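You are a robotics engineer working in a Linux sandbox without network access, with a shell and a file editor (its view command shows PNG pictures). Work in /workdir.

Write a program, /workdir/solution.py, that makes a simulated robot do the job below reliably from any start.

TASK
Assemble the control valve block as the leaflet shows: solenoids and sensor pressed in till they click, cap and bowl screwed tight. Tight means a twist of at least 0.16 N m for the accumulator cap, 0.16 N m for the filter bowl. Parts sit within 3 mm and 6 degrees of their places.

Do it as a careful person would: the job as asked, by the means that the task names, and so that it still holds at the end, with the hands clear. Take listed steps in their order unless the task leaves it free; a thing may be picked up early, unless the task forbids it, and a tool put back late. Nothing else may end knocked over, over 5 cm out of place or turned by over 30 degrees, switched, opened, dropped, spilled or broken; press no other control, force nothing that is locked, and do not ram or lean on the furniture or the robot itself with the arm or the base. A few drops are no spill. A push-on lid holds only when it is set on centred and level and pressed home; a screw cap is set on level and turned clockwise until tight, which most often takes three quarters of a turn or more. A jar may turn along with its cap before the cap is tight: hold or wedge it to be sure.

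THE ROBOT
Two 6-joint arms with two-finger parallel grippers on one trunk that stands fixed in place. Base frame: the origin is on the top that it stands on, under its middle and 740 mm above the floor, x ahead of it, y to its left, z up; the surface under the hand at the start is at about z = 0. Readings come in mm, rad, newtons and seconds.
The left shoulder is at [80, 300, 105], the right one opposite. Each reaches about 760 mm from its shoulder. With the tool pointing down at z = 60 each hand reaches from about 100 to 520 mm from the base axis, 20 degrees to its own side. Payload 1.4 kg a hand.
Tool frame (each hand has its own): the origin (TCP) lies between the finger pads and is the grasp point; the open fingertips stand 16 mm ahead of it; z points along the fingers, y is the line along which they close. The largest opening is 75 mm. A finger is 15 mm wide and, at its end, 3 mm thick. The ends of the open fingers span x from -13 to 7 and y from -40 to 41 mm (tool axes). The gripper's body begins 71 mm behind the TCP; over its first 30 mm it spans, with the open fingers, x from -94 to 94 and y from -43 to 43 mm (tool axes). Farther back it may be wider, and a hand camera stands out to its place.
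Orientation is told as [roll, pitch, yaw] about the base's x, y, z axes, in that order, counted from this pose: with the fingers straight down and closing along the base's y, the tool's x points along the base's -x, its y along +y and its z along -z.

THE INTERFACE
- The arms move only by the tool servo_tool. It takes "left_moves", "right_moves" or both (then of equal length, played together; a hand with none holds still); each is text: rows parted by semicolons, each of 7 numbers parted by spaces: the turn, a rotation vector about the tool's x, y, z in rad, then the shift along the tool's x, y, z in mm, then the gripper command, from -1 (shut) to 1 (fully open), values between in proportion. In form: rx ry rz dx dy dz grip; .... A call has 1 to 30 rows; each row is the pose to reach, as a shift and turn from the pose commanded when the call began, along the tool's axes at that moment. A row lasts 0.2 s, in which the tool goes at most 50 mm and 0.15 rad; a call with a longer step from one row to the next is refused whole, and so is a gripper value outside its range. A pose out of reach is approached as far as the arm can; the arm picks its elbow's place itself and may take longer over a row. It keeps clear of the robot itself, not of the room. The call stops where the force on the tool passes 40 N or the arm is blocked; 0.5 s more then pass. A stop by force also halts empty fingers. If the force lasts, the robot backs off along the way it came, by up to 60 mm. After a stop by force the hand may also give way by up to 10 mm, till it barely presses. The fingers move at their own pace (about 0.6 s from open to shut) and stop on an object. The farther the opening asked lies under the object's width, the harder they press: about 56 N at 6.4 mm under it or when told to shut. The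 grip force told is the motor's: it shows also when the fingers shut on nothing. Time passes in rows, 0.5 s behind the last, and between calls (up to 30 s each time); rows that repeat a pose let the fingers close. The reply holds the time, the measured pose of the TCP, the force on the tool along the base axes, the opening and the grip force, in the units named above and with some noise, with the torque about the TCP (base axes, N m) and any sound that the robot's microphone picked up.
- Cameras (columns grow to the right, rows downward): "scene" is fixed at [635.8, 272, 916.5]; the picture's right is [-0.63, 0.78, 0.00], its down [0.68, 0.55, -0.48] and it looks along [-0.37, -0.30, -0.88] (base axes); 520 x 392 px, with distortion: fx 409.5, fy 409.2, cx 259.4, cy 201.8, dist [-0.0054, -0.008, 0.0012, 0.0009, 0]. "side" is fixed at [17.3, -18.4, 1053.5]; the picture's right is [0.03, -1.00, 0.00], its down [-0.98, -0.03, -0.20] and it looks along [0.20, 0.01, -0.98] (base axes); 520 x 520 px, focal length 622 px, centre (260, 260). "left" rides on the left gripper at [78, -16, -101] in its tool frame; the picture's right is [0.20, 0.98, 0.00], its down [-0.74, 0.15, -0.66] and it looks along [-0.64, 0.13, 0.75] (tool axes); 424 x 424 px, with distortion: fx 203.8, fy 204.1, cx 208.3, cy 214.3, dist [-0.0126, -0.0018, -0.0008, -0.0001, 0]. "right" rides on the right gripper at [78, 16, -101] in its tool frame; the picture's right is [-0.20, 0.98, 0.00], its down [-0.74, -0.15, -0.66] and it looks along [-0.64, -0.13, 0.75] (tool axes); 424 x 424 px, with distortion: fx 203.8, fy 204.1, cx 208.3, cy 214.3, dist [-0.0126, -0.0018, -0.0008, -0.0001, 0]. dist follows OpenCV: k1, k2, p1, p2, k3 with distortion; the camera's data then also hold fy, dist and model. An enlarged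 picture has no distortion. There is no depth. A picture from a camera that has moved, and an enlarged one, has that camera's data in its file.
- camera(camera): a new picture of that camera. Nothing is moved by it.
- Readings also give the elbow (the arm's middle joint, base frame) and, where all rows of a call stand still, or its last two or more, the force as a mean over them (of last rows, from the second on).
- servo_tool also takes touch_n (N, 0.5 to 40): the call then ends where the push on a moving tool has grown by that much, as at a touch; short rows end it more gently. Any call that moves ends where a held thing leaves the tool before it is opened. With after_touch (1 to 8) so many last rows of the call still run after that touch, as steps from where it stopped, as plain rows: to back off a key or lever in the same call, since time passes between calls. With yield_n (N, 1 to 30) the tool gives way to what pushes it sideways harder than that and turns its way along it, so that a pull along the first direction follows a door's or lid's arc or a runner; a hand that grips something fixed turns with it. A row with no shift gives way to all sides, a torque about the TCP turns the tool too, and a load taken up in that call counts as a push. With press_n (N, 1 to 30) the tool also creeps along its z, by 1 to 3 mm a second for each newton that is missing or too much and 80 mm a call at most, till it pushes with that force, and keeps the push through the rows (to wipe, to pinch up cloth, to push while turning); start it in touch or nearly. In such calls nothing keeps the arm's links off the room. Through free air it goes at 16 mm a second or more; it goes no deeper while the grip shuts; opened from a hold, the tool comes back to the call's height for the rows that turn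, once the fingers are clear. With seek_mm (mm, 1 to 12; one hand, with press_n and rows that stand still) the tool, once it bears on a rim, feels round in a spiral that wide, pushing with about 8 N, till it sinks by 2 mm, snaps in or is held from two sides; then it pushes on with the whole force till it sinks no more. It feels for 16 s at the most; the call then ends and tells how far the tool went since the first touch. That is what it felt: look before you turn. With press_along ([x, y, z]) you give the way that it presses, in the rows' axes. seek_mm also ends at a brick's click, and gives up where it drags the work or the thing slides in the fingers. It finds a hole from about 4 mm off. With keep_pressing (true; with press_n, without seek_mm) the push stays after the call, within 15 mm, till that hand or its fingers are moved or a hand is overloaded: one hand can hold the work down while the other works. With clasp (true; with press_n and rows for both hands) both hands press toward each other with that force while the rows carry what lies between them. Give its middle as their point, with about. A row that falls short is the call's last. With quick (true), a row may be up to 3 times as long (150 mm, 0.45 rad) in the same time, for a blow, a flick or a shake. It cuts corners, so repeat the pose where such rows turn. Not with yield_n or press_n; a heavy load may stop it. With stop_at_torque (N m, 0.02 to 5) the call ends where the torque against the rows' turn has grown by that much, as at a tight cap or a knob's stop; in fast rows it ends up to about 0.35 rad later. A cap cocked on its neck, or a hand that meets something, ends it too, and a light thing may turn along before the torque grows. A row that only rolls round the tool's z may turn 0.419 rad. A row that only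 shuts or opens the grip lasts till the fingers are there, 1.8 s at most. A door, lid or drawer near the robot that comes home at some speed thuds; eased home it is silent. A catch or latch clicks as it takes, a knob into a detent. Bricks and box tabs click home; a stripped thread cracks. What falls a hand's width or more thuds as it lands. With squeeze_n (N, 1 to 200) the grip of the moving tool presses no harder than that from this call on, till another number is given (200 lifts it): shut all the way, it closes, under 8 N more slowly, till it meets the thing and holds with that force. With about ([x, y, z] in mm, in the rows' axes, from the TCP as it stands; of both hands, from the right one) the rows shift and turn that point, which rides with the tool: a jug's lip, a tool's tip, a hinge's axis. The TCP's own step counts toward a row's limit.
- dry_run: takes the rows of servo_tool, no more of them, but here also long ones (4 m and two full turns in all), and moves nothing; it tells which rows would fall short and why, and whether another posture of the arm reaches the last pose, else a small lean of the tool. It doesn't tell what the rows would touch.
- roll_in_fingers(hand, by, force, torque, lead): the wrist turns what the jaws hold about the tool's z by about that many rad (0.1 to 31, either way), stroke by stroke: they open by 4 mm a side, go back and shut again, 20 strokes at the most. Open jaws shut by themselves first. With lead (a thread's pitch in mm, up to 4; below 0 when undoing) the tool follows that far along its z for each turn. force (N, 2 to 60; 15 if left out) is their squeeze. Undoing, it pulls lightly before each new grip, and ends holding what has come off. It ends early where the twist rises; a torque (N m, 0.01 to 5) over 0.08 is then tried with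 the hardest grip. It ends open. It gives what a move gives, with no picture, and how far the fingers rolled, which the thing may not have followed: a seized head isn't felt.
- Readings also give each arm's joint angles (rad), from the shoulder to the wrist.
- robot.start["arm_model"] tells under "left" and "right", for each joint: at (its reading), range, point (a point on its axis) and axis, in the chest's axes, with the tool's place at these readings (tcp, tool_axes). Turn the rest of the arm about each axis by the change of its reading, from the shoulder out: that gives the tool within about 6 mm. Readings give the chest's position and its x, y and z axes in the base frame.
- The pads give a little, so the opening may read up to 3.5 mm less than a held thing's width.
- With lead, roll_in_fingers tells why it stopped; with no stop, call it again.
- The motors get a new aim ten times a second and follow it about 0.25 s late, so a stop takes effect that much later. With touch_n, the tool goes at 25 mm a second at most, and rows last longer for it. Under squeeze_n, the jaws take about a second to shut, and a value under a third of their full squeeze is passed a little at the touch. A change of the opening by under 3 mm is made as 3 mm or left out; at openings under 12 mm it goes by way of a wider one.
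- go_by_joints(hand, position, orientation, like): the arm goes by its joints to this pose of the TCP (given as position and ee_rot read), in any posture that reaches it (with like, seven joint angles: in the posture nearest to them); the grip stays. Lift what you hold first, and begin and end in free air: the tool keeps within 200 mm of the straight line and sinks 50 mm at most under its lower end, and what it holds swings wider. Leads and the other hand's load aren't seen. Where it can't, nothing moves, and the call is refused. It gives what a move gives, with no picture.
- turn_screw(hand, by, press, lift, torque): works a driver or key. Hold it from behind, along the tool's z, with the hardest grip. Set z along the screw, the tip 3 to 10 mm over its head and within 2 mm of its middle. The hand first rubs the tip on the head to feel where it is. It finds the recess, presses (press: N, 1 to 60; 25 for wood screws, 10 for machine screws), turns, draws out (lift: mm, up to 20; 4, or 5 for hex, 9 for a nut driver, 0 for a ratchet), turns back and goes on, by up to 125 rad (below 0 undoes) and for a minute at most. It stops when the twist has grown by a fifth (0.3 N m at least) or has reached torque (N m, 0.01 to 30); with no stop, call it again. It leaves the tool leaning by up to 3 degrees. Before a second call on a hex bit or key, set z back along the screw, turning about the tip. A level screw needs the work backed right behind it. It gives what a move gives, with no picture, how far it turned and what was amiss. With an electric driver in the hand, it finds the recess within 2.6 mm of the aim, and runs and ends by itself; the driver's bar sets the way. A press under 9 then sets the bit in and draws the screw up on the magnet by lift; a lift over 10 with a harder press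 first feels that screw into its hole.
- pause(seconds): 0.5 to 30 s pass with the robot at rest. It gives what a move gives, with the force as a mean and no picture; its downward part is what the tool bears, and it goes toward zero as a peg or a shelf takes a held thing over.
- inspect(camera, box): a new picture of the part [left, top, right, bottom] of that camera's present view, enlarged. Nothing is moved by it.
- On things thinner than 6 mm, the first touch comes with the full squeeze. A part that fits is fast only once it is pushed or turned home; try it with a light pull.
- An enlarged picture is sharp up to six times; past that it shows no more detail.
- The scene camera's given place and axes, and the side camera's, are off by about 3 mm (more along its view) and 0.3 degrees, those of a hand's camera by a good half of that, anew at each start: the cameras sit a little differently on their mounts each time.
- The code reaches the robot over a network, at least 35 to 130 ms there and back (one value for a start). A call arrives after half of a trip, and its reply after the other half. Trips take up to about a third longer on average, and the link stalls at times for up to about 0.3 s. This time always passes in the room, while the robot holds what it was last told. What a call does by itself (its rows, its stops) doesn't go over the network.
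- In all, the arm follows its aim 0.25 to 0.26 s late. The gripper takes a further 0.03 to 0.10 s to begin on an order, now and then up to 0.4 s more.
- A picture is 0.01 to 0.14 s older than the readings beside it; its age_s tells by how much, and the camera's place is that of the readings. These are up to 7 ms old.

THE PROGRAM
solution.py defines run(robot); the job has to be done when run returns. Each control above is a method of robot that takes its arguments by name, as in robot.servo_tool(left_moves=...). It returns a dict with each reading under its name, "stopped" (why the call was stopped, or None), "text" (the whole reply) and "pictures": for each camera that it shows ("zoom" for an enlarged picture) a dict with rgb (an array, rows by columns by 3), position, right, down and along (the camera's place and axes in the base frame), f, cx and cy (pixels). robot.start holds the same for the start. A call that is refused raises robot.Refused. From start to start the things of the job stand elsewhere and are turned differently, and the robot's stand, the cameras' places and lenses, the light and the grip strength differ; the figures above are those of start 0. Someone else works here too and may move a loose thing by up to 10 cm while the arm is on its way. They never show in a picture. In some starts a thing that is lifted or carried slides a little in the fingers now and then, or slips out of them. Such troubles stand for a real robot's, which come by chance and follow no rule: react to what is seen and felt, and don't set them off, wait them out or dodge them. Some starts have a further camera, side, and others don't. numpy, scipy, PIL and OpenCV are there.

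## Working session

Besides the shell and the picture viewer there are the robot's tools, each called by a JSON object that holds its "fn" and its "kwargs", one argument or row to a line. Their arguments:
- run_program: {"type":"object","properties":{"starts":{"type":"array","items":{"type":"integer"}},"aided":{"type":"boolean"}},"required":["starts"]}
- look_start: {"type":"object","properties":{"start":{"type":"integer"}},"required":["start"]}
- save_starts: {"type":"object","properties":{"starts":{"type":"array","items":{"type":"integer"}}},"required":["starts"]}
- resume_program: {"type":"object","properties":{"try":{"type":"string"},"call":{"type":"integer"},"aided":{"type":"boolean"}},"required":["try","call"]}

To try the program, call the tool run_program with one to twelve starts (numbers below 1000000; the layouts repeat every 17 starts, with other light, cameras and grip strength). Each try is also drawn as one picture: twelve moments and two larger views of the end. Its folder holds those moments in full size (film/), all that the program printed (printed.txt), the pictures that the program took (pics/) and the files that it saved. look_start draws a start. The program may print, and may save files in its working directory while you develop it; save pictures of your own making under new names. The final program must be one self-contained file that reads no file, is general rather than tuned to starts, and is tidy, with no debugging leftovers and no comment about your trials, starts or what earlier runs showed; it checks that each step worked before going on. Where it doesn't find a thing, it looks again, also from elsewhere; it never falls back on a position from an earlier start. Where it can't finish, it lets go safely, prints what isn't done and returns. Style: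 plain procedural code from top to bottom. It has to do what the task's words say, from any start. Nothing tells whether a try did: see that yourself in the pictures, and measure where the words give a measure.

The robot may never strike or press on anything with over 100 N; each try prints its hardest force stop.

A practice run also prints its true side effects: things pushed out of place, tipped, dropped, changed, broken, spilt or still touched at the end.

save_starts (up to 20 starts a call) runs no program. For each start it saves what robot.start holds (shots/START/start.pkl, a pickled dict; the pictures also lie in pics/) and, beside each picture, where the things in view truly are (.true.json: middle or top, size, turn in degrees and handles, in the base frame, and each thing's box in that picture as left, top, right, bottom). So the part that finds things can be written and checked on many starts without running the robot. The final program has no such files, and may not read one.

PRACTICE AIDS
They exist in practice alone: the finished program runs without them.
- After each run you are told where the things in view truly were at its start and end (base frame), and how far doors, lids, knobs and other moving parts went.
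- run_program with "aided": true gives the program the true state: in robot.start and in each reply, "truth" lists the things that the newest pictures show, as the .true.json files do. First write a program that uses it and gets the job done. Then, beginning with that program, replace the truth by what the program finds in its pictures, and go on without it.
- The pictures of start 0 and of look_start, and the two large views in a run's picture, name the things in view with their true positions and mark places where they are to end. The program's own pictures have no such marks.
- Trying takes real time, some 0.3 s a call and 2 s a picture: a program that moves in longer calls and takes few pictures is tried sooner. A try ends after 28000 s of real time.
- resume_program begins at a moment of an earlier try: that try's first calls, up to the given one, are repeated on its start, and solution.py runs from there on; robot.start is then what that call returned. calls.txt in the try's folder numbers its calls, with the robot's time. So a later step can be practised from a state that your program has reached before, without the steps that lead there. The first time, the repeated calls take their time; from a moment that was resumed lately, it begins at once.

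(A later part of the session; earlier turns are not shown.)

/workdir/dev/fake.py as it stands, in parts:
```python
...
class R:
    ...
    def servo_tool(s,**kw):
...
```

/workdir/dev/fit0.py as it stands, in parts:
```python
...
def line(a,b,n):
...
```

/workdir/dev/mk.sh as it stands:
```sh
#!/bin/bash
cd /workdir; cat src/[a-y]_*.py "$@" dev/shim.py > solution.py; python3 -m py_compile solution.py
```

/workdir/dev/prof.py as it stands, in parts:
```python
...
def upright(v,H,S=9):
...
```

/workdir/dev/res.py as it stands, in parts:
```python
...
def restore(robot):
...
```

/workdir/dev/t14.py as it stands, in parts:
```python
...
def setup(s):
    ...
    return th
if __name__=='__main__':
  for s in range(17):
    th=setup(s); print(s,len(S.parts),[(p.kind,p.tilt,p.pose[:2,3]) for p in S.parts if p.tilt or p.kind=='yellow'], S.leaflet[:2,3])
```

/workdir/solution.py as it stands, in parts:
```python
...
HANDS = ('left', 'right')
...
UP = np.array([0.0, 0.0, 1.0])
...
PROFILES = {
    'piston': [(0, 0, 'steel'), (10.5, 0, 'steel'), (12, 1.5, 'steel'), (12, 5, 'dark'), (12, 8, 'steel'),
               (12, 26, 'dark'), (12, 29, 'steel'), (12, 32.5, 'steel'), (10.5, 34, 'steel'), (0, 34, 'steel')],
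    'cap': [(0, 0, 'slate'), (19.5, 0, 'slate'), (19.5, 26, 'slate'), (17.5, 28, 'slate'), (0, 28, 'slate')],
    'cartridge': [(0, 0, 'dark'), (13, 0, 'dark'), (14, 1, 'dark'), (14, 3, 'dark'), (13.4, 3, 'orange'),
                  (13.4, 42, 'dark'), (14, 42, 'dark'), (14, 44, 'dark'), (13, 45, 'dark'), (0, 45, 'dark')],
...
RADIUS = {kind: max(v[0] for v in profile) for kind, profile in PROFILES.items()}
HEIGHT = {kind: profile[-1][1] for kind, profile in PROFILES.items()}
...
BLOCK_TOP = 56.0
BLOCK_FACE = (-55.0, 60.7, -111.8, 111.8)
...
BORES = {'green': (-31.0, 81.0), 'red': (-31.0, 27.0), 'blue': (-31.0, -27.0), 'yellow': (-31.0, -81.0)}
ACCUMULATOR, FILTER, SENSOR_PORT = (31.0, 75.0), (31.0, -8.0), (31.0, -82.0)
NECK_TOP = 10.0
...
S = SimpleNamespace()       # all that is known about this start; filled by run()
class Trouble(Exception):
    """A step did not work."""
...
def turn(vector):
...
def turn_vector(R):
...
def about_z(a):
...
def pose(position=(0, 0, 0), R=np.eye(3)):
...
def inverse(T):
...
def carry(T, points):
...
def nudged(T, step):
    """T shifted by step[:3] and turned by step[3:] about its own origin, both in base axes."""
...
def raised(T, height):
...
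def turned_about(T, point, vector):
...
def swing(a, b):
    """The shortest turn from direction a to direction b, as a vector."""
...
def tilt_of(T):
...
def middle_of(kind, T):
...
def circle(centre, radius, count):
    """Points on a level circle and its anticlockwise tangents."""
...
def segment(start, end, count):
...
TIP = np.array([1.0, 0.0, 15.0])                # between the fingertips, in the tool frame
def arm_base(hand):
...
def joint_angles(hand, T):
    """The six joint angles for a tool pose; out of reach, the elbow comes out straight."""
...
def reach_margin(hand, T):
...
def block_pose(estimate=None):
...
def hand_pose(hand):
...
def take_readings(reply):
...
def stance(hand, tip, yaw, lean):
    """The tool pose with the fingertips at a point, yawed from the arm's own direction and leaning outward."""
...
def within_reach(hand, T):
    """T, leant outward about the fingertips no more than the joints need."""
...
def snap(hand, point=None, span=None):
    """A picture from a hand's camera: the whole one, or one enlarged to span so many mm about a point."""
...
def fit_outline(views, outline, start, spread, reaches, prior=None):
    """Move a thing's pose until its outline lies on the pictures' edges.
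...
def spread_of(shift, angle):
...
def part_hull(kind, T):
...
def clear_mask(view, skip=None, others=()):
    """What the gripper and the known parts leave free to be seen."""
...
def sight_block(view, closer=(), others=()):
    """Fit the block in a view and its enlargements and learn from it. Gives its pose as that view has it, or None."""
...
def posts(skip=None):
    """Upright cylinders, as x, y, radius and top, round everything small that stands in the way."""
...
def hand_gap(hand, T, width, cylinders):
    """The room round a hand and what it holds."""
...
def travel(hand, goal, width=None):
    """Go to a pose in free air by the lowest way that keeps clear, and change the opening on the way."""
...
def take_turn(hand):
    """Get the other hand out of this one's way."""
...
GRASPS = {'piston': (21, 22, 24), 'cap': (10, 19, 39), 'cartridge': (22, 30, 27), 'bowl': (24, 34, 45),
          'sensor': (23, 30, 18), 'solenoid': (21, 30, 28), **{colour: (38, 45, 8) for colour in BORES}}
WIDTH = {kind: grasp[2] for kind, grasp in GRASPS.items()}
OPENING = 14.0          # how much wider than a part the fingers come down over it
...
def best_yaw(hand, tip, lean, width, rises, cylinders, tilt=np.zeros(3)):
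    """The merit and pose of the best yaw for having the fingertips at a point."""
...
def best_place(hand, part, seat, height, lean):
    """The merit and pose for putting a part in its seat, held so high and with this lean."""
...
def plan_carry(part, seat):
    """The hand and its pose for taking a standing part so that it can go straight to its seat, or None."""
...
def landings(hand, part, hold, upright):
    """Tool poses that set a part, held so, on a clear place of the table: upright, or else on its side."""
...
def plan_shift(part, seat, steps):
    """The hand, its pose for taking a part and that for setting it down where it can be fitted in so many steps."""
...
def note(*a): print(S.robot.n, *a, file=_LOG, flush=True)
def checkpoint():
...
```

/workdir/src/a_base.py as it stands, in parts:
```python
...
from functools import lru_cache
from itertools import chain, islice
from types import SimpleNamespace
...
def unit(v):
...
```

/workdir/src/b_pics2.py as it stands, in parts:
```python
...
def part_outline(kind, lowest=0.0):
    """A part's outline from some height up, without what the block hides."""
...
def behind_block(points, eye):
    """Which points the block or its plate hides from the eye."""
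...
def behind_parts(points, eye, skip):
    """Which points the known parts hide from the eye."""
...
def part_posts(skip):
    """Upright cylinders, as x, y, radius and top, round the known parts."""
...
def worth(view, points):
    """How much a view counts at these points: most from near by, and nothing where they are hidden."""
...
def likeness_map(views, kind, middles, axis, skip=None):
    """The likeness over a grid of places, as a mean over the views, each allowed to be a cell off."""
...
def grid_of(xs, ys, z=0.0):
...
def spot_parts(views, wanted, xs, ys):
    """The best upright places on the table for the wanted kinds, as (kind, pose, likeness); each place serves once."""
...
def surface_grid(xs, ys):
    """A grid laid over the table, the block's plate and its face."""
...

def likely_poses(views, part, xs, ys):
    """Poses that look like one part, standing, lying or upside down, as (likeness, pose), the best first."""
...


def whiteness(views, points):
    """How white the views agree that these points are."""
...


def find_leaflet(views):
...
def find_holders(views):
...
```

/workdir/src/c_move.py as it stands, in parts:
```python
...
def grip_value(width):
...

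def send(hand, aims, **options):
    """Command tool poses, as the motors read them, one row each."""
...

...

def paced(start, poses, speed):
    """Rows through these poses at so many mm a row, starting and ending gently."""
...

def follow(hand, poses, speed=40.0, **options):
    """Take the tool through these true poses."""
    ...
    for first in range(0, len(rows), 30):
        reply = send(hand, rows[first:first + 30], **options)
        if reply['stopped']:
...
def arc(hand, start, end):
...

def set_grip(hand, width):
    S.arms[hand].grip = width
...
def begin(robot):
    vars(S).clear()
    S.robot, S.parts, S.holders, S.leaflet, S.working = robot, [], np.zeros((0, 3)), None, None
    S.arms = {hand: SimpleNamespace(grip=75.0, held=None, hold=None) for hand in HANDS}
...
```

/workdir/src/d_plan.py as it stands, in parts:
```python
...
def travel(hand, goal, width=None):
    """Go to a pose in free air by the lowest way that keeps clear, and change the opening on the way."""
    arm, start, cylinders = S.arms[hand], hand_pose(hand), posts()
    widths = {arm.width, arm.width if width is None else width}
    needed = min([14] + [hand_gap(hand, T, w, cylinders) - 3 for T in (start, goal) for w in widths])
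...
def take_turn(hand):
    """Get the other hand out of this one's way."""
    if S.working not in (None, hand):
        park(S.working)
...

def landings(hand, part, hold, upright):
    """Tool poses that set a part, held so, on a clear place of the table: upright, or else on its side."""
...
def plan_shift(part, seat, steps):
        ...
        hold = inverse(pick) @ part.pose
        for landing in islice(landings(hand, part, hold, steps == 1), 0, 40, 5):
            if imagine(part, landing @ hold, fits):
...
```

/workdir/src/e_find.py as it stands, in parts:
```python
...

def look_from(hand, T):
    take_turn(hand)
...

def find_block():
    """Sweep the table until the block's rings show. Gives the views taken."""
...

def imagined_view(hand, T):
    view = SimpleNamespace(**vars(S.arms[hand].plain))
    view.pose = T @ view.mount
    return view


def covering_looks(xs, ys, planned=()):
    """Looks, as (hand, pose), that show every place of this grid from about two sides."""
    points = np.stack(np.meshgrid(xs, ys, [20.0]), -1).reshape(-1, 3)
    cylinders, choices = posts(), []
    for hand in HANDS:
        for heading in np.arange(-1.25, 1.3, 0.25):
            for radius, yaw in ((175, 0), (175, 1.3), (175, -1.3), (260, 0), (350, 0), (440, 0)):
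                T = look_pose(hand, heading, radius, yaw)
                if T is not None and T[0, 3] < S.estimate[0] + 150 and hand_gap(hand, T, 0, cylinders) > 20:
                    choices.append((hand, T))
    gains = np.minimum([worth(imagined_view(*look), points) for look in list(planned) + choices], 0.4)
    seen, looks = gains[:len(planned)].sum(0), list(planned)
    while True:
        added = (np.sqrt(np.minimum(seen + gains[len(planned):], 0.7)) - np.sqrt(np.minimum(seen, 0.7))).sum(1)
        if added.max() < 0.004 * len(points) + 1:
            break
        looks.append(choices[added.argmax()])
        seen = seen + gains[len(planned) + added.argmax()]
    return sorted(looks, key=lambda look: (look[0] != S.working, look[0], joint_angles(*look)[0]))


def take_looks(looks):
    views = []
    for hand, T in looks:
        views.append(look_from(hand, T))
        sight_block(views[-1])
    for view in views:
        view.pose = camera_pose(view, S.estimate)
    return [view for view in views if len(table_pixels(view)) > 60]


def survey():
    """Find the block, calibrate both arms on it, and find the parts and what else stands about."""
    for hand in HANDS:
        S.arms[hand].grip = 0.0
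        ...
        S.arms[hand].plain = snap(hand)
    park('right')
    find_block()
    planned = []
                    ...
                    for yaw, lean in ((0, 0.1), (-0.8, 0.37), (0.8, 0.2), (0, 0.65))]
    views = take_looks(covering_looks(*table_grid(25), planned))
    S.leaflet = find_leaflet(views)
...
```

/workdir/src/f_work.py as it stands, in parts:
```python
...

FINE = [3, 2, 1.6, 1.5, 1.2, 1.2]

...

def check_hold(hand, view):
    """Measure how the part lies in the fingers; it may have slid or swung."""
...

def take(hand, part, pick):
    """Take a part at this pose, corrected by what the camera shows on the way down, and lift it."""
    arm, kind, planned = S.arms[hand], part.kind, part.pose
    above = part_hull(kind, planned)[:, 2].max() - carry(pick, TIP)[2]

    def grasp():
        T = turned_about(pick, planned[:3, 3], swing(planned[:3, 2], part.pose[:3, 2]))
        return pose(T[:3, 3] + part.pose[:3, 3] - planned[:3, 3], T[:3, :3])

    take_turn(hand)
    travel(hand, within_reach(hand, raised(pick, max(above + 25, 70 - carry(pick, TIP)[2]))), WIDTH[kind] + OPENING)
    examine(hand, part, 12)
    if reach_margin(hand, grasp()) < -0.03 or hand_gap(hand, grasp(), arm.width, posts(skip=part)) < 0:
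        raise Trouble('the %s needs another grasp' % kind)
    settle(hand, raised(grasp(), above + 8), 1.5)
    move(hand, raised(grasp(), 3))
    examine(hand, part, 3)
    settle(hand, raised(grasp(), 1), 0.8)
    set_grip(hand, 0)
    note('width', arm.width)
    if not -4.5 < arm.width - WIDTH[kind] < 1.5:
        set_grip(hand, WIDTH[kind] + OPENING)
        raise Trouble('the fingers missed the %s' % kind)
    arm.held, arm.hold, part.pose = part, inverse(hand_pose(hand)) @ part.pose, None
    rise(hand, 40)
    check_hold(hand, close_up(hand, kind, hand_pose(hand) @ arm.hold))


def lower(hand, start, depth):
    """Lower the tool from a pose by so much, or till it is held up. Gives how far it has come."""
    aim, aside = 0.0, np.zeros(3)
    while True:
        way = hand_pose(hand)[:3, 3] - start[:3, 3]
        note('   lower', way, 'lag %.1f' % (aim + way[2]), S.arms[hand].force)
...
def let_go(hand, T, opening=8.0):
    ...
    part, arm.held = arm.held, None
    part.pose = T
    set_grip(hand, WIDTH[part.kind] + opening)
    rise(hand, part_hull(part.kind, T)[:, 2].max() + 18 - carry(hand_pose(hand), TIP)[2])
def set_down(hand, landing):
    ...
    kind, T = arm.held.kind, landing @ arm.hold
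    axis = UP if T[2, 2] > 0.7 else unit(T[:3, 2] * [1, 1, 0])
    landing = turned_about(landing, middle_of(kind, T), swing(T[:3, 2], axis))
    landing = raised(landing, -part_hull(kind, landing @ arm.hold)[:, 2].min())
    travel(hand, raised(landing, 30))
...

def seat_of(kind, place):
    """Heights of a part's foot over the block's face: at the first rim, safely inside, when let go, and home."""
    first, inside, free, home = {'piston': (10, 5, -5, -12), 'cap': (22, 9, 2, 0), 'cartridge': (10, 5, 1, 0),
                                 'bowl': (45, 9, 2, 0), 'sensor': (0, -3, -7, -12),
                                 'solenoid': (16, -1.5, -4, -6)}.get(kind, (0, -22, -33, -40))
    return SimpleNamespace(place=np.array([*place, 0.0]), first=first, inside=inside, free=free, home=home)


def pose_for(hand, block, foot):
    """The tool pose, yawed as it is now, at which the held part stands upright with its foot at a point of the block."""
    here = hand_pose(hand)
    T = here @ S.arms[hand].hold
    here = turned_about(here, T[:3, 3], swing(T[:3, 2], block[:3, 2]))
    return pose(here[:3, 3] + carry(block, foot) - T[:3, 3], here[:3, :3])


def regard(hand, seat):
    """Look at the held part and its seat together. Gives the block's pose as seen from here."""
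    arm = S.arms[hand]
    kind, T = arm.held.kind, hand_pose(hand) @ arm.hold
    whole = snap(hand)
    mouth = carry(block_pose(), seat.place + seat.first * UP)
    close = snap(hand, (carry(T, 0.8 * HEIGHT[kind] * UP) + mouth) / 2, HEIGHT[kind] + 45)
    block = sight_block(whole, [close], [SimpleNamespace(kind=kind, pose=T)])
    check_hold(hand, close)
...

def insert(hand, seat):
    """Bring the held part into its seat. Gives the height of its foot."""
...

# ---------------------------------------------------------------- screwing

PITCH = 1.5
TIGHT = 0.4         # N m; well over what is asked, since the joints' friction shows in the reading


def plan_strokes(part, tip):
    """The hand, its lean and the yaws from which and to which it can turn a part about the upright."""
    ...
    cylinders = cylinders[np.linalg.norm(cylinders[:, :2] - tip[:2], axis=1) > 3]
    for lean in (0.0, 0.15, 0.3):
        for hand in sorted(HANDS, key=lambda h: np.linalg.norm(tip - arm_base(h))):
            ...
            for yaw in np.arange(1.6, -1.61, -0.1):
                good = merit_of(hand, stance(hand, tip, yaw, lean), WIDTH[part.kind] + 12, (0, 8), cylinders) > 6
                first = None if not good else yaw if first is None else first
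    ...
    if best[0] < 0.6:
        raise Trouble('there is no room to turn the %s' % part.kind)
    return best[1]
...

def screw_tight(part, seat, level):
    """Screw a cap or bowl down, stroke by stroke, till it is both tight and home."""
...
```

```bash
cd /workdir; python3 - <<'E'
def sub(path, old, new, count=1):
    s=open(path).read()
    assert s.count(old)>=1, (path, old)
    open(path,'w').write(s.replace(old,new) if count==0 else s.replace(old,new,count))
def between(path, a, b, new):
    s=open(path).read(); i=s.index(a); j=s.index(b,i) if b else len(s)
    open(path,'w').write(s[:i]+new+s[j:])

p='src/b_pics2.py'
between(p,"def likely_poses","def whiteness",'''def likely_poses(views, kind, xs, ys, tried):
    """Poses that look like a part, standing, lying or upside down, the best first; none like those already tried."""
    grid = surface_grid(xs, ys)
    odds = np.where(grid[..., 2] < BLOCK_TOP, 1.0, 0.6)
    for x, y, radius, _ in part_posts(None):
        odds[np.linalg.norm(grid[..., :2] - [x, y], axis=2) < radius + 0.6 * RADIUS[kind]] = 0
    ways = [(UP, HEIGHT[kind] / 2, 1.0), (-UP, HEIGHT[kind] / 2, 0.8)]
    ways += [(axis, RADIUS[kind], 0.9) for axis in circle((0, 0, 0), 1, 32)[0]]
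    merits = np.array([share * odds * likeness_map(views, kind, grid + height * UP, axis)
                       for axis, height, share in ways])
    while True:
        for T in tried:
            apart = np.linalg.norm(grid[..., :2] - middle_of(kind, T)[:2], axis=2)
            merits[[abs(T[:3, 2] @ axis) > 0.8 for axis, _, _ in ways]] *= apart > 15
        if merits.max() < 0.06:
            return
        way, row, column = np.unravel_index(merits.argmax(), merits.shape)
        axis, height, _ = ways[way]
        tried.append(pose(grid[row, column] + height * UP - axis * HEIGHT[kind] / 2, turn(swing(UP, axis))))
        note('   candidate', kind, 'merit %.2f' % merits.max(), middle_of(kind, tried[-1]), axis)
        yield tried[-1]


''')

p='src/c_move.py'
between(p,"def send(","def paced(",'''def send(hand, aims, pushing=False):
    """Command tool poses, as the motors read them, one row each."""
    arm = S.arms[hand]
    rows = []
    for aim in aims:
        step = inverse(arm.aim) @ aim
        rows.append(' '.join('%.5f' % v for v in (*turn_vector(step[:3, :3]), *step[:3, 3], grip_value(arm.grip))))
    reply = take_readings(S.robot.servo_tool(**{hand + '_moves': '; '.join(rows)}))
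    fell_short = not pushing and np.linalg.norm(arm.read[:3, 3] - aims[-1][:3, 3]) > 12
    arm.aim = arm.read if reply['stopped'] or fell_short else aims[-1]
    if reply['stopped'] or fell_short or 'heard' in reply['text']: note('   !!', reply['stopped'], fell_short, heard(reply), arm.width, arm.force)
    if arm.held is not None and arm.width < 3:
        part, arm.held = arm.held, None
        part.last = carry(hand_pose(hand), TIP)
        raise Trouble('the %s slipped out of the fingers' % part.kind)
    return reply


def heard(reply):
    return ' '.join(line for line in reply['text'].splitlines() if line.startswith('heard'))


''')
sub(p,"def follow(hand, poses, speed=40.0, **options):","def follow(hand, poses, speed=40.0):")
sub(p,"rows[first:first + 30], **options)","rows[first:first + 30])")
sub(p,"""def set_grip(""",'''def push_down(hand, force):
    """Push straight down till something clicks or the push has grown to this force; ease off. Gives if it clicked."""
    arm, start = S.arms[hand], S.arms[hand].aim
    for depth in range(4, 61, 4):
        reply = send(hand, [raised(start, 2 - depth), raised(start, -depth)], pushing=True)
        clicked = 'snap' in heard(reply) or 'click' in heard(reply)
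        note('   push', depth, arm.read[:3, 3] - start[:3, 3], arm.force, arm.width)
        if clicked or reply['stopped'] or arm.force[2] > force:
            break
    send(hand, paced(arm.aim, [arm.read], 8))
    return clicked


def set_grip(''')

p='src/e_find.py'
between(p,"def imagined_view","def take_looks",'''def imagined_view(hand, T):
    view = SimpleNamespace(**vars(S.arms[hand].plain))
    view.pose = T @ view.mount
    return view


def share_in_view(hand, T, points, skip):
    """The share of these points that neither the block nor a part hides from the camera at this tool pose."""
    eye = imagined_view(hand, T).pose[:3, 3]
    return np.mean(~behind_block(points + UP, eye) & ~behind_parts(points, eye, skip))


def pose_to_see(hand, point, yaw, lean):
    """The tool pose at looking height from which a point shows well clear of the fingers."""
    T = stance(hand, point, yaw, lean)
    eye, ray = imagined_view(hand, T).pose[:3, 3], T[:3, :3] @ [-0.28, 0, 0.96]
    way = (eye[2] + LOOK_HEIGHT - 2 * point[2]) / -ray[2]
    return pose(T[:3, 3] + point - way * ray - eye, T[:3, :3])


def best_look(points, skip=None):
    """The hand and its pose that show these points best."""
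    best, most, middle, cylinders = None, -np.inf, points.mean(0), posts()
    for hand in HANDS:
        for lean in (0.3, 0.05, -0.2, 0.55, 0.8):
            for yaw in (0, 0.5, -0.5, 1, -1, 1.5, -1.5):
                T = pose_to_see(hand, middle, yaw, lean)
                merit = 20 * share_in_view(hand, T, points, skip) - abs(yaw) - 4 * abs(lean - 0.3)
                merit -= np.linalg.norm(middle - arm_base(hand)) / 100
                if merit > most and reach_margin(hand, T) > 0.02 and hand_gap(hand, T, 0, cylinders) > 15:
                    best, most = (hand, T), merit
    return best


def covering_looks(xs, ys, planned=()):
    """Looks, as (hand, pose), that show every place of this grid from about two sides."""
    points = surface_grid(xs, ys).reshape(-1, 3) + 8 * UP
    cylinders, choices = posts(), []
    for hand in HANDS:
        for heading in np.arange(-1.25, 1.3, 0.25):
            for radius, yaw in ((175, 0), (175, 1.3), (175, -1.3), (260, 0), (350, 0), (440, 0)):
                T = look_pose(hand, heading, radius, yaw)
                if T is not None and T[0, 3] < S.estimate[0] + 150 and hand_gap(hand, T, 0, cylinders) > 20:
                    choices.append((hand, T))
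    views = [imagined_view(*look) for look in list(planned) + choices]
    gains = np.minimum([worth(view, points) * ~behind_parts(points, view.pose[:3, 3], None) for view in views], 0.4)
    seen, looks = gains[:len(planned)].sum(0), list(planned)
    while True:
        added = (np.sqrt(np.minimum(seen + gains[len(planned):], 0.7)) - np.sqrt(np.minimum(seen, 0.7))).sum(1)
        if added.max() < 0.003 * len(points) + 0.8:
            break
        looks.append(choices[added.argmax()])
        seen = seen + gains[len(planned) + added.argmax()]
    return sorted(looks, key=lambda look: (look[0] != S.working, look[0], joint_angles(*look)[0]))


''')
between(p,"    views = take_looks(covering_looks(*table_grid(25), planned))",None,'''    for y in (60, -60):
        planned.append(best_look(carry(block_pose(), segment((BLOCK_FACE[1] + 8, y - 50, -44),
                                                             (BLOCK_FACE[1] + 8, y + 50, -44), 9)[0])))
    views = take_looks(covering_looks(*table_grid(25), list(filter(None, planned))))
    S.leaflet = find_leaflet(views)
    for kind, T, merit in spot_parts(views, list(PROFILES) + ['solenoid'] * 3, *table_grid(3)):
        note('   spotted', kind, T[:3, 3], '%.2f' % merit)
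        S.parts.append(SimpleNamespace(kind=kind, pose=T if merit > 0.1 else None, last=T[:3, 3], fitted=False))
    S.holders = find_holders(views)


# ---------------------------------------------------------------- making sure of a part

FINE = [3, 2, 1.6, 1.5, 1.2, 1.2]


def close_up(hand, kind, T):
    return snap(hand, middle_of(kind, T), 1.4 * np.hypot(HEIGHT[kind], 2 * RADIUS[kind]))


def best_fit(view, mask, outline, starts, spread):
    """The best of the fits from these starts; the first one is favoured."""
    fits = [fit_outline([(view, mask)], outline, T, spread, FINE) for T in starts]
    return max(fits, key=lambda fit: fit.matched * fit.share * (1.2 if fit is fits[0] else 1))


def measure(hand, kind, T, skip):
    """The pose of a part that is about at T, from an enlarged picture; None if no such part shows there."""
    close = close_up(hand, kind, T)
    mask, outline, middle = clear_mask(close, skip), part_outline(kind), middle_of(kind, T)
    if abs(T[2, 2]) > 0.7:
        fit = best_fit(close, mask, outline, [T], spread_of([3, 3, 2], [0.004, 0.004, 1e-4]))
        others = [0.2 * axis for axis in circle((0, 0, 0), 1, 8)[0]]
    else:
        starts = [turned_about(T, middle, angle * UP) for angle in (0, 0.1, -0.1, 0.2, -0.2)]
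        fit = best_fit(close, mask, outline, starts, spread_of([3, 3, 2], [0.01, 0.01, 0.1]))
        others = [np.pi * UP] + [angle * np.cross(UP, T[:3, 2]) for angle in (0.15, -0.15, 0.3, -0.3)]
    note('measure', kind, 'moved', middle_of(kind, fit.pose) - middle, 'at', middle_of(kind, fit.pose), fit.pose[:3, 2], 'share %.2f' % fit.share, fit.matched)
    if fit.share < 0.65:
        other = best_fit(close, mask, outline, [turned_about(T, middle, v) for v in others], spread_of([3, 3, 2], 0.1))
        note('   tilted', middle_of(kind, other.pose), other.pose[:3, 2], 'share %.2f' % other.share, other.matched)
        fit = other if other.share > fit.share + 0.1 else fit
    return fit.pose if fit.share > 0.48 and fit.matched > 30 else None


def examine(hand, part, reach):
    """Measure a loose part within some reach of where it was thought to be. Gives the whole view."""
    kind, T, whole = part.kind, part.pose, snap(hand)
    sight_block(whole)
    part.last = middle_of(kind, T)
    near = np.arange(-reach, reach + 0.1, 1.5)
    shifts = grid_of(near, near)
    merit = likeness_map([whole], kind, part.last + shifts, T[:3, 2], part)
    note('examine', kind, 'merit %.2f' % merit.max(), shifts[np.unravel_index(merit.argmax(), merit.shape)])
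    if merit.max() > 0.05:
        T = nudged(T, np.r_[shifts[np.unravel_index(merit.argmax(), merit.shape)], 0, 0, 0])
    part.pose = measure(hand, kind, T, part)
    return whole


def notice_moves(hand, view, point):
    """Look for loose parts that somebody has put near a point."""
    grid = grid_of(*table_grid(3, point, 100))
    for kind in sorted({part.kind for part in S.parts if not part.fitted}) if grid.size else ():
        merit = likeness_map([view], kind, grid + HEIGHT[kind] / 2 * UP, UP)
        spot = grid[np.unravel_index(merit.argmax(), merit.shape)]
        if merit.max() > 0.25: note('   stray?', kind, spot, '%.2f' % merit.max())
        T = measure(hand, kind, pose(spot), None) if merit.max() > 0.25 else None
        if T is not None:
            min(loose_parts(kind), key=lambda part: (part.pose is not None, np.linalg.norm(part.last - spot))).pose = T


def loose_parts(kind):
    return [part for part in S.parts if part.kind == kind and not part.fitted]


def look_at(part):
    """Go and look at a loose part and its surroundings. Its pose is None afterwards if it is not there."""
    look = best_look(part_hull(part.kind, part.pose), part)
    if look is None:
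        part.pose = None
        return
    go_to(*look)
    notice_moves(look[0], examine(look[0], part, 12), part.last)


def locate(part):
    """Make sure where a loose part is. If it has gone, search round that place first, then all over the table."""
    if part.pose is not None:
        look_at(part)
    centre, tried = part.last, []
    for reach in (135, 240, 2000):
        if part.pose is None:
            views = take_looks(covering_looks(*table_grid(20 if reach < 200 else 25, centre, reach)))
            note('search', part.kind, centre, reach, len(views))
            for T in islice(likely_poses(views, part.kind, *table_grid(3, centre, reach), tried), 4):
                part.pose = T
                look_at(part)
                if part.pose is not None:
                    break
    if part.pose is None:
        part.last = centre
        raise Trouble('the %s was not found' % part.kind)
''')
between(p,"def look_from(","def find_block",'''def go_to(hand, T, width=0.0):
    take_turn(hand)
    travel(hand, T, width)


def look_from(hand, T):
    go_to(hand, T)
    return snap(hand)


''')

p='src/f_work.py'
between(p,"FINE = [3","def check_hold","")
between(p,"def take(hand","def lower(",'''def take(hand, part, pick):
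    """Take a part at this pose, corrected by what the camera shows on the way down, and lift it."""
    arm, kind, planned = S.arms[hand], part.kind, part.pose
    above = part_hull(kind, planned)[:, 2].max() - carry(pick, TIP)[2]

    def grasp(reach):
        if share_in_view(hand, hand_pose(hand), part_hull(kind, part.pose), part) > 0.7:
            examine(hand, part, reach)
        if part.pose is None:
            raise Trouble('the %s is not where it was' % kind)
        T = turned_about(pick, planned[:3, 3], swing(planned[:3, 2], part.pose[:3, 2]))
        T = pose(T[:3, 3] + part.pose[:3, 3] - planned[:3, 3], T[:3, :3])
        if reach_margin(hand, T) < -0.03 or hand_gap(hand, T, arm.width, posts(skip=part)) < -1:
            raise Trouble('the %s needs another grasp' % kind)
        return T

    height = max(above + 25, 70 - carry(pick, TIP)[2])
    go_to(hand, within_reach(hand, raised(pick, height)), WIDTH[kind] + OPENING)
    T = grasp(6)
    settle(hand, raised(T, above + 8), 1.5)
    move(hand, raised(T, 3))
    settle(hand, raised(grasp(3), 1), 0.8)
    set_grip(hand, 0)
    note('width', arm.width)
    if not -4.5 < arm.width - WIDTH[kind] < 1.5:
        set_grip(hand, WIDTH[kind] + OPENING)
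        raise Trouble('the fingers missed the %s' % kind)
    arm.held, arm.hold, part.pose = part, inverse(hand_pose(hand)) @ part.pose, None
    rise(hand, 40)
    check_hold(hand, close_up(hand, kind, hand_pose(hand) @ arm.hold))


''')
sub(p,"    aim, aside = 0.0, np.zeros(3)\n","    aim, aside = max(0.0, start[2, 3] - hand_pose(hand)[2, 3]), np.zeros(3)\n")
sub(p,"    part.pose = T\n    set_grip","    part.pose, part.last = T, middle_of(part.kind, T)\n    set_grip")
between(p,"def seat_of(","def pose_for",'''def seat_of(kind, place):
    """A part's place on the block, with heights over the block's face.

    Those of its foot: at the first rim, safely inside, when let go, and home. sunk is how much of it is hidden then.
    """
    first, inside, free, home, sunk = {
        'piston': (10, 5, -5, -12, 23), 'cap': (22, 9, 2, 0, 0), 'cartridge': (10, 5, 1, 0, 11),
        'bowl': (45, 9, 2, 0, 0), 'sensor': (0, -3, -7, -12, 12), 'solenoid': (16, -1.5, -4, -6, 6),
    }.get(kind, (0, -22, -33, -40, 38))
    return SimpleNamespace(kind=kind, place=np.array([*place, 0.0]), first=first, inside=inside, free=free, home=home,
                           sunk=sunk, part=None, clicked=False)


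def seated(seat, level):
    return block_pose() @ pose(seat.place + level * UP)


def posts_round(seat):
    """What stands in the way round a seat."""
    cylinders = posts(skip=seat.part)
    return cylinders[np.linalg.norm(cylinders[:, :2] - seated(seat, 0)[:2, 3], axis=1) > 3]


''')
between(p,"def insert(","# ---------------------------------------------------------------- screwing",'''def feel_round(hand):
    """Circle the tool a little while what it holds bears on a rim."""
    aim, angles = S.arms[hand].aim, np.arange(1, 27) * np.pi / 4
    spiral = [pose(aim[:3, 3] + min(1.5 + a / 6, 4) * about_z(a)[:, 0], aim[:3, :3]) for a in angles]
    send(hand, spiral + [aim, aim], pushing=True)


def insert(hand, seat):
    """Bring the held part into its seat. Gives the height of its foot."""
    arm = S.arms[hand]
    part, arm.held = arm.held, None
    lean = np.arctan2(-arm.hold[0, 2], -arm.hold[2, 2])
    T = best_place(hand, part, seat, carry(inverse(arm.hold), TIP)[2], lean)[1]
    arm.held = part
    if T is None:
        raise Trouble('the %s cannot be put in as it is held' % part.kind)
    travel(hand, raised(T, seat.first - seat.home + 20))
    block, top = regard(hand, seat), seat.first + 4
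    for aside in [np.zeros(3)] * 2 + list(circle((0, 0, 0), 1.5, 4)[0]):
        settle(hand, pose_for(hand, block, seat.place + (top + 1) * UP), 1.0)
        block = regard(hand, seat)
        start = pose_for(hand, block, seat.place + aside + top * UP)
        settle(hand, start)
        level = top - lower(hand, start, top - seat.free)
        if level >= seat.inside:
            note('level %.1f' % level, 'FEEL')
            feel_round(hand)
            level = top - lower(hand, start, top - seat.free)
        note('level %.1f' % level, 'STALL' if level >= seat.inside else '')
        if level < seat.inside:
            return level
        move(hand, start)
    raise Trouble('the %s does not go in' % part.kind)


def seated_level(hand, seat):
    """How high the foot of a part stands in its seat; None if it is not seen upright there."""
    whole, close = snap(hand), close_up(hand, seat.kind, seated(seat, seat.home + 4))
    block = sight_block(whole, [close])
    block = block_pose() if block is None else block
    starts = [block @ pose(seat.place + z * UP) for z in np.arange(seat.home, max(seat.inside, seat.home + 11), 2.5)]
    fit = best_fit(close, clear_mask(close, seat.part), part_outline(seat.kind, seat.sunk), starts,
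                   spread_of([1, 1, 2], [0.02, 0.02, 1e-4]))
    T = inverse(block) @ fit.pose
    note('seat', seat.kind, T[:3, 3] - seat.place - seat.home * UP, T[:2, 2] * 57, 'share %.2f' % fit.share, fit.matched)
    if fit.share < 0.45 or tilt_of(T) > 0.08 or np.hypot(*(T[:3, 3] - seat.place)[:2]) > 2.5:
        return None
    seat.part.pose, seat.part.fitted = seated(seat, T[2, 3]), True
    return T[2, 3]


def checked_level(hand, seat):
    level = seated_level(hand, seat)
    if level is None:
        raise Trouble('the %s does not sit in its place' % seat.kind)
    return level


def look_again(seat):
    """After a trouble: the level of the part if it is in its seat after all, or else None."""
    part, points = seat.part, part_hull(seat.kind, seated(seat, seat.home))
    if np.linalg.norm((part.last - points.mean(0))[:2]) > 40:
        return None
    hand, T = best_look(points[points[:, 2] > BLOCK_TOP + NECK_TOP], part)
    go_to(hand, T)
    level = seated_level(hand, seat)
    if level is None:
        part.pose, part.fitted, seat.clicked = None, False, False
    return level


def press_top(seat, level, force):
    """Press on a part in its seat with the shut fingers. Gives the hand."""
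    tip = carry(seated(seat, level), HEIGHT[seat.kind] * UP)
    ways = [(*best_yaw(hand, tip, lean, 0, (-8, 20), posts_round(seat)), hand) for hand in HANDS for lean in (0.1, 0.3)]
    _, T, hand = max(ways, key=lambda way: way[0] - np.linalg.norm(tip - arm_base(way[2])) / 50)
    if T is None:
        raise Trouble('there is no room to press the %s' % seat.kind)
    go_to(hand, raised(T, 20))
    sight_block(snap(hand))
    T = pose(T[:3, 3] + carry(seated(seat, level), HEIGHT[seat.kind] * UP) - tip, T[:3, :3])
    settle(hand, raised(T, 6), 0.8)
    lower(hand, raised(T, 6), 6 + level - seat.home)
    seat.clicked |= push_down(hand, force)
    rise(hand, 35)
    return hand


''')
sub(p,"TIGHT = 0.4 ","TIGHT = 0.45")
between(p,"def plan_strokes(","    for lean in (0.0",'''def plan_strokes(seat, tip):
    """The hand, its lean and the yaws from which and to which it can turn a part about the upright."""
    cylinders, best = posts_round(seat), (0, None)
''')
sub(p,"WIDTH[part.kind] + 12, (0, 8), cylinders)","WIDTH[seat.kind] + 12, (0, 8), cylinders)")
sub(p,"'there is no room to turn the %s' % part.kind","'there is no room to turn the %s' % seat.kind")
between(p,"def screw_tight(",None,'''def screw_tight(seat, level):
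    """Screw a cap or bowl down, stroke by stroke, till it is both tight and home."""
    height, width = GRASPS[seat.kind][0] + 1, WIDTH[seat.kind]
    hand, lean, first, last = plan_strokes(seat, carry(seated(seat, 0), height * UP))
    note('screw', hand, lean, first, last)
    over = raised(stance(hand, carry(seated(seat, level), height * UP), first, lean), HEIGHT[seat.kind] - height)
    go_to(hand, within_reach(hand, raised(over, 18)), width + 12)
    settle(hand, within_reach(hand, raised(over, 6)), 1.5)
    for _ in range(int(36 / (first - last)) + 1):
        tip = carry(seated(seat, level), height * UP)
        follow(hand, arc(hand, hand_pose(hand), stance(hand, tip, first, lean)), 14)
        settle(hand, stance(hand, tip, first, lean), 1.0)
        set_grip(hand, 0)
        twist = stroke(hand, tip, lean, first, last) if abs(S.arms[hand].width - width) < 4 else 0.0
        set_grip(hand, width + 12)
        level = checked_level(hand, seat)
        if twist >= TIGHT and level < seat.home + 3:
            rise(hand, HEIGHT[seat.kind] - height + 18)
            return
    raise Trouble('the %s does not get tight' % seat.kind)


# ---------------------------------------------------------------- the job

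STEPS = [('piston', ACCUMULATOR), ('cap', ACCUMULATOR), ('cartridge', FILTER), ('bowl', FILTER),
         ('sensor', SENSOR_PORT), *BORES.items(), *[('solenoid', place) for place in BORES.values()]]
SCREWED, PRESSED = ('cap', 'bowl'), ('sensor', 'solenoid')
FIRM, LIGHT = 32.0, 10.0        # N


def fetch(seat):
    """Get a part for this seat into a hand that can put it in, by way of the table if need be. Gives the hand."""
    part = min(loose_parts(seat.kind),
               key=lambda part: (part.pose is not None, np.linalg.norm(part.last - seated(seat, 0)[:3, 3])))
    seat.part = part
    for _ in range(4):
        locate(part)
        plan = plan_carry(part, seat) or next(filter(None, (plan_shift(part, seat, n) for n in (1, 2, 3))), None)
        if plan is None:
            raise Trouble('the %s cannot be reached' % seat.kind)
        hand, pick, *landing = plan
        note('=====', seat.kind, hand, joint_angles(hand, pick), [(joint_angles(hand, T), T[:3, 3]) for T in landing])
        take(hand, part, pick)
        if not landing:
            return hand
        set_down(hand, landing[0])
    raise Trouble('the %s does not stay upright' % seat.kind)


def fit_part(seat):
    """Do what is still missing at a seat, and check it."""
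    level = None if seat.part is None else look_again(seat)
    if level is None:
        hand = fetch(seat)
        level = insert(hand, seat)
        seat.clicked = seat.kind in PRESSED and push_down(hand, FIRM)
        let_go(hand, seated(seat, level if seat.kind in SCREWED else seat.home))
        level = checked_level(hand, seat)
    if seat.kind in SCREWED:
        screw_tight(seat, level)
    elif level > seat.home + 2.5 or seat.kind in PRESSED and not seat.clicked:
        level = checked_level(press_top(seat, level, FIRM if seat.kind in PRESSED else LIGHT), seat)
        if level > seat.home + 2.5 or seat.kind in PRESSED and not seat.clicked:
            raise Trouble('the %s does not go home' % seat.kind)


def get_clear():
    """After a step has failed: ease off, draw the hand up, and set down what it holds."""
    hand = S.working
    arm = S.arms[hand]
    send(hand, paced(arm.aim, [arm.read], 8))
    if arm.held is None and arm.grip < arm.width - 5:
        set_grip(hand, min(arm.width + 12, 75))
    lowest = carry(hand_pose(hand), TIP)[2] - (0 if arm.held is None else 45)
    rise(hand, np.clip(125 - lowest, 5, 90))
    if arm.held is not None:
        part, arm.held = arm.held, None
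        landing = next(chain(landings(hand, part, arm.hold, True), landings(hand, part, arm.hold, False)), None)
        arm.held = part
        if landing is None:
            raise Trouble('there is no place for the %s' % part.kind)
        set_down(hand, landing)


def attempt(action, *arguments, tries):
    """Try an action so many times, getting clear after each trouble. Gives whether it worked."""
    for _ in range(tries):
        checkpoint()
        try:
            action(*arguments)
            return True
        except (Trouble, S.robot.Refused) as trouble:
            print('Trouble:', trouble)
            note('TROUBLE', trouble)
            if action is not get_clear and not attempt(get_clear, tries=3):
                break
    return False


def run(robot):
    begin(robot)
    seats = [seat_of(kind, place) for kind, place in STEPS]
    if attempt(survey, tries=2):
        note('block', S.estimate[:3], len(S.holders))
        while seats and attempt(fit_part, seats[0], tries=6):
            seats.pop(0)
    attempt(park, S.working, tries=2)
    print('Not done: ' + ', '.join(seat.kind for seat in seats) if seats else 'All parts are fitted.')
''')
E
dev/mk.sh; python3 -m pyflakes solution.py 2>/dev/null | head
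cat >> dev/t14.py <<'E'
E
python3 - <<'E'
s=open('/workdir/dev/t14.py').read()
s=s[:s.index("if __name__")]+'''if __name__=='__main__':
  for s in range(17):
    th=setup(s); y=[p for p in S.parts if p.kind=='yellow'][0].pose[:2,3]
    S.estimate[:3]=y[0]+49,y[1]-285,0
    print(s,end=' '); t0=time.time()
    for kind,place in STEPS:
        seat=seat_of(kind,place)
        part=min(loose_parts(kind),key=lambda p:np.linalg.norm(p.last-seated(seat,0)[:3,3])); seat.part=part
        if part.tilt: part.pose=turned_about(part.pose,middle_of(kind,part.pose),np.array([0,-.23,0]))
        look=best_look(part_hull(kind,part.pose),part); v=look and share_in_view(*look,part_hull(kind,part.pose),part)
        r=plan_carry(part,seat); n=0
        if not r:
            for n in (1,2,3):
                r=plan_shift(part,seat,n)
                if r: break
        v2=r and share_in_view(r[0],r[1],part_hull(kind,part.pose),part)
        if not r or n or not look or v<.95 or v2<.7: print('[',kind,part.last[:2],'look',look and look[0][0],'%.2f'%(v or 0),'plan',r and r[0][0],n,'%.2f'%(v2 or 0),']',end=' ')
        part.pose=seated(seat,seat.home); part.fitted=True
        if kind in SCREWED:
            h,l,a,b=plan_strokes(seat,carry(seated(seat,0),(GRASPS[kind][0]+1)*UP))
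            if a-b<3: print('strokes',kind,h,l,round(a,1),round(b,1),end=' ')
    print('%.0fs'%(time.time()-t0),flush=True)
'''
open('/workdir/dev/t14.py','w').write(s)
E
cd dev; python3 t14.py
```

```text
0 [ blue [406.  82.] look l 1.00 plan r 0 0.20 ] 1s
1 2s
2 [ cap [442.  38.] look l 1.00 plan l 0 0.69 ] 1s
3 [ red [260. 475.] look l 1.00 plan l 0 0.51 ] [ solenoid [400. 181.] look l 0.99 plan l 0 0.61 ] 1s
4 [ cap [185.  23.] look l 1.00 plan r 0 0.58 ] 1s
5 [ sensor [399.   6.] look r 1.00 plan l 0 0.35 ] [ solenoid [ 314. -189.] look r 1.00 plan r 0 0.53 ] 2s
6 [ red [210. 225.] look l 1.00 plan r 0 0.44 ] 2s
7 [ solenoid [ 415. -136.] look r 1.00 plan r 0 0.67 ] 1s
8 [ sensor [384. -57.] look r 0.97 plan r 0 0.00 ] 1s
9 2s
10 2s
11 [ red [260. 575.] look l 1.00 plan l 0 0.26 ] 1s
12 [ green [ 415. -155.] look r 1.00 plan r 0 0.14 ] 1s
13 2s
14 [ piston [ 417. -133.] look r 1.00 plan r 0 0.42 ] 2s
15 2s
16 [ red [260. 475.] look l 1.00 plan l 0 0.51 ] 1s
```

```bash
cd /workdir; cat > dev/ed.py <<'E'
def sub(path, old, new, count=1):
    s=open(path).read()
    assert s.count(old)>=1, (path, old)
    open(path,'w').write(s.replace(old,new) if count==0 else s.replace(old,new,count))
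def between(path, a, b, new):
    s=open(path).read(); i=s.index(a); j=s.index(b,i) if b else len(s)
    open(path,'w').write(s[:i]+new+s[j:])
E
PYTHONPATH=dev python3 - <<'E'
from ed import *
p='src/e_find.py'
between(p,"def examine(","def locate(",'''def best_shift(view, part, reach):
    """The best likeness of a part within some reach of its pose, and the pose that has it."""
    near = np.arange(-reach, reach + 0.1, 1.5)
    shifts = grid_of(near, near)
    merit = likeness_map([view], part.kind, middle_of(part.kind, part.pose) + shifts, part.pose[:3, 2], part)
    shift = shifts[np.unravel_index(merit.argmax(), merit.shape)] * (merit.max() > 0.05)
    note('shift', part.kind, 'merit %.2f' % merit.max(), shift)
    return merit.max(), pose(part.pose[:3, 3] + shift, part.pose[:3, :3])


def examine(hand, part, reach):
    """A new view, and the pose of a loose part within some reach of where it was; None if it is not there."""
    whole = snap(hand)
    sight_block(whole)
    return whole, measure(hand, part.kind, best_shift(whole, part, reach)[1], part)


def notice_moves(hand, view, target):
    """Look for loose parts that somebody has put near the target."""
    def firmness(part):
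        return 0 if part.pose is None else 1 + (best_shift(view, part, 3)[0] > 0.15), np.linalg.norm(part.last - spot)

    grid = grid_of(*table_grid(3, target.last, 100))
    others = [part for part in S.parts if not part.fitted and (part is not target or part.pose is None)]
    for kind in sorted({part.kind for part in others}) if grid.size else ():
        merit = likeness_map([view], kind, grid + HEIGHT[kind] / 2 * UP, UP)
        spot = grid[np.unravel_index(merit.argmax(), merit.shape)]
        if merit.max() > 0.25: note('   stray?', kind, spot, '%.2f' % merit.max())
        T = measure(hand, kind, pose(spot), None) if merit.max() > 0.25 else None
        if T is not None:
            place_at(min([part for part in others if part.kind == kind], key=firmness), T)


def place_at(part, T):
    """Keep a part's new pose, or None for not known, and the last place at which it was thought to be."""
    part.pose = T
    part.last = part.last if T is None else middle_of(part.kind, T)


def look_at(part):
    """Go and look at a loose part and its surroundings. Its pose is None afterwards if it is not there."""
    look = best_look(part_hull(part.kind, part.pose), part)
    if look is None:
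        part.pose = None
        return
    go_to(*look)
    view, T = examine(look[0], part, 12)
    place_at(part, T)
    notice_moves(look[0], view, part)


''')
sub(p,"                part.pose = T\n                look_at","                place_at(part, T)\n                look_at")
sub(p,"    park('right')\n","")
sub('src/c_move.py',"np.zeros((0, 3)), None, None","np.zeros((0, 3)), None, 'right'")
p='src/d_plan.py'
sub(p,"if S.working not in (None, hand):","if S.working != hand:")
sub(p,"""    arm, start, cylinders = S.arms[hand], hand_pose(hand), posts()
""","""    if goal is None:
        raise Trouble('the %s hand does not reach that far' % hand)
    arm, start, cylinders = S.arms[hand], hand_pose(hand), posts()
""")
between(p,"def landings(","def imagine",'''def landing_leans(hold):
    """The leans at which a part, held so, is upright and on its side."""
    lean = np.arctan2(-hold[0, 2], -hold[2, 2])
    return lean, lean - np.copysign(np.pi / 2, lean)


def landings(hand, part, hold, lean):
    """Tool poses with this lean that set a part, held so, on a clear place of the table."""
    cylinders = posts(skip=part)
    for spot in free_spots(hand, part) if abs(lean) < 1.1 else ():
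        for yaw in YAWS:
            T = stance(hand, spot, yaw, lean)
            T = raised(T, -part_hull(part.kind, T @ hold)[:, 2].min())
            if merit_of(hand, T, WIDTH[part.kind] + OPENING, (0, 40), cylinders) > 9:
                yield T


''')
sub(p,"landings(hand, part, hold, steps == 1)","landings(hand, part, hold, landing_leans(hold)[steps > 1])")
p='src/f_work.py'
between(p,"    def grasp(reach):","    settle(hand, raised(T, above + 8)",'''    def in_view():
        return share_in_view(hand, hand_pose(hand), part_hull(kind, part.pose), part) > 0.7

    def grasp():
        T = turned_about(pick, planned[:3, 3], swing(planned[:3, 2], part.pose[:3, 2]))
        return pose(T[:3, 3] + part.pose[:3, 3] - planned[:3, 3], T[:3, :3])

    height = max(above + 25, 70 - carry(pick, TIP)[2])
    go_to(hand, within_reach(hand, raised(pick, height)), WIDTH[kind] + OPENING)
    if in_view():
        place_at(part, examine(hand, part, 6)[1])
    if part.pose is None:
        raise Trouble('the %s is not where it was' % kind)
    if reach_margin(hand, grasp()) < -0.03 or hand_gap(hand, grasp(), arm.width, posts(skip=part)) < -1:
        raise Trouble('the %s needs another grasp' % kind)
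''')
sub(p,"""    settle(hand, raised(T, above + 8), 1.5)
    move(hand, raised(T, 3))
    settle(hand, raised(grasp(3), 1), 0.8)
""","""    settle(hand, raised(grasp(), above + 8), 1.5)
    move(hand, raised(grasp(), 3))
    T = examine(hand, part, 3)[1] if in_view() else None
    part.pose = part.pose if T is None else T
    settle(hand, raised(grasp(), 1), 0.8)
""")
sub(p,"    part.pose, part.last = T, middle_of(part.kind, T)\n","    place_at(part, T)\n")
sub(p,"""    axis = UP if T[2, 2] > 0.7 else unit(T[:3, 2] * [1, 1, 0])
    landing = turned_about(landing, middle_of(kind, T), swing(T[:3, 2], axis))
""","""    mend = swing(T[:3, 2], UP if T[2, 2] > 0.7 else unit(T[:3, 2] * [1, 1, 0]))
    landing = turned_about(landing, middle_of(kind, T), mend * (np.linalg.norm(mend) < 0.2))
""")
sub(p,"""        landing = next(chain(landings(hand, part, arm.hold, True), landings(hand, part, arm.hold, False)), None)
""","""        leans = (*landing_leans(arm.hold), LEANS[0])
        landing = next((T for lean in leans for T in landings(hand, part, arm.hold, lean)), None)
""")
sub(p,"""    part = min(loose_parts(seat.kind),
""","""    part = min([part for part in S.parts if part.kind == seat.kind and not part.fitted],
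""")
sub('src/a_base.py',"from itertools import chain, islice","from itertools import islice")
E
grep -n "=====" runs/016_start8/notes.txt | cut -c1-60; ls runs/016_start8/state*; cat > dev/e10.py <<'E'

def run(robot):
    restore(robot)
    seats = [seat_of(*STEPS[i]) for i in (4, 5, 9)]
    while seats and attempt(fit_part, seats[0], tries=3):
        seats.pop(0)
    print(len(seats))
E
```

```text
2:48 ===== piston left [ 1.   -0.16  2.34  0.59  1.57 -0.  ]
29:81 ===== cap right [1.39 0.53 1.56 0.68 1.57 0.  ] []
144:236 ===== cartridge left [0.56 0.46 1.62 0.7  1.63 0.15]
171:269 ===== bowl left [-0.06  0.65  1.31  0.81  1.57 -0.  
176:281 ===== bowl left [ 0.01  0.86  0.94  0.97  1.57 -0.  
297:441 ===== sensor left [-0.29 -0.31  2.44  0.94  1.08 -1.
runs/016_start8/state_236.pkl
runs/016_start8/state_269.pkl
runs/016_start8/state_273.pkl
runs/016_start8/state_441.pkl
runs/016_start8/state_446.pkl
runs/016_start8/state_470.pkl
runs/016_start8/state_471.pkl
runs/016_start8/state_472.pkl
runs/016_start8/state_473.pkl
runs/016_start8/state_48.pkl
runs/016_start8/state_81.pkl
```

```bash
cd /workdir; python3 dev/res.py 016_start8 441 > /tmp/r.py; dev/mk.sh /tmp/r.py dev/e10.py
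```

```text
(no output)
```

{"fn": "resume_program", "kwargs": {
  "try": "016_start8",
  "call": 441
}}

```text
start 8: the program ran to its end; ended at 935 s after 136 calls; force stops 0; side effects: none; picture: runs/017_start8/film.png
truly, at the start (base frame, mm): green valve spool middle [405.0, 198.0, 28.0], turned -21.0 degrees; red valve spool middle [260.0, 275.0, 32.0], turned -90.0 degrees; blue valve spool middle [382.0, 235.0, 28.0], turned 150.0 degrees; yellow valve spool middle [260.0, 235.0, 32.0], turned -90.0 degrees; accumulator piston middle [197.0, 77.0, 17.0], turned -82.0 degrees; filter cartridge middle [423.0, 76.0, 23.0], turned 134.0 degrees; shift solenoid middle [159.0, -49.0, 27.0], turned -168.0 degrees; shift solenoid middle [319.0, -322.0, 27.0], turned -95.0 degrees; shift solenoid middle [228.0, -267.0, 27.0], turned -24.0 degrees; shift solenoid middle [308.0, -260.0, 27.0], turned -173.0 degrees; accumulator cap middle [139.0, 137.0, 14.0], turned -140.0 degrees; filter bowl middle [533.0, 325.0, 26.0], turned -63.0 degrees; pressure sensor middle [384.0, -57.0, 22.0], turned -33.0 degrees; small seal box middle [635.0, -470.0, 24.0], turned -92.0 degrees; small seal bin middle [653.0, -470.0, 38.0], turned -91.0 degrees; leaflet middle [594.0, 0.0, 133.0], turned -82.0 degrees
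truly, at the end (base frame, mm): green valve spool middle [405.0, 198.0, 28.0], turned -21.0 degrees; red valve spool middle [260.0, 275.0, 32.0], turned -90.0 degrees; blue valve spool middle [382.0, 235.0, 28.0], turned 150.0 degrees; yellow valve spool middle [260.0, 235.0, 32.0], turned -90.0 degrees; accumulator piston middle [340.0, 25.0, 61.0], turned -70.0 degrees; filter cartridge middle [340.0, -58.0, 79.0], turned 106.0 degrees; shift solenoid middle [159.0, -49.0, 27.0], turned -168.0 degrees; shift solenoid middle [319.0, -322.0, 27.0], turned -95.0 degrees; shift solenoid middle [228.0, -267.0, 27.0], turned -24.0 degrees; shift solenoid middle [308.0, -260.0, 27.0], turned -173.0 degrees; accumulator cap middle [340.0, 25.0, 70.0], turned -171.0 degrees; filter bowl middle [340.0, -58.0, 82.0], turned -116.0 degrees; pressure sensor middle [425.0, -47.0, 10.0], turned -132.0 degrees; leaflet middle [594.0, 0.0, 133.0], turned -82.0 degrees
Trouble: the fingers missed the sensor
Trouble: the sensor cannot be reached
Trouble: the sensor cannot be reached
3
```

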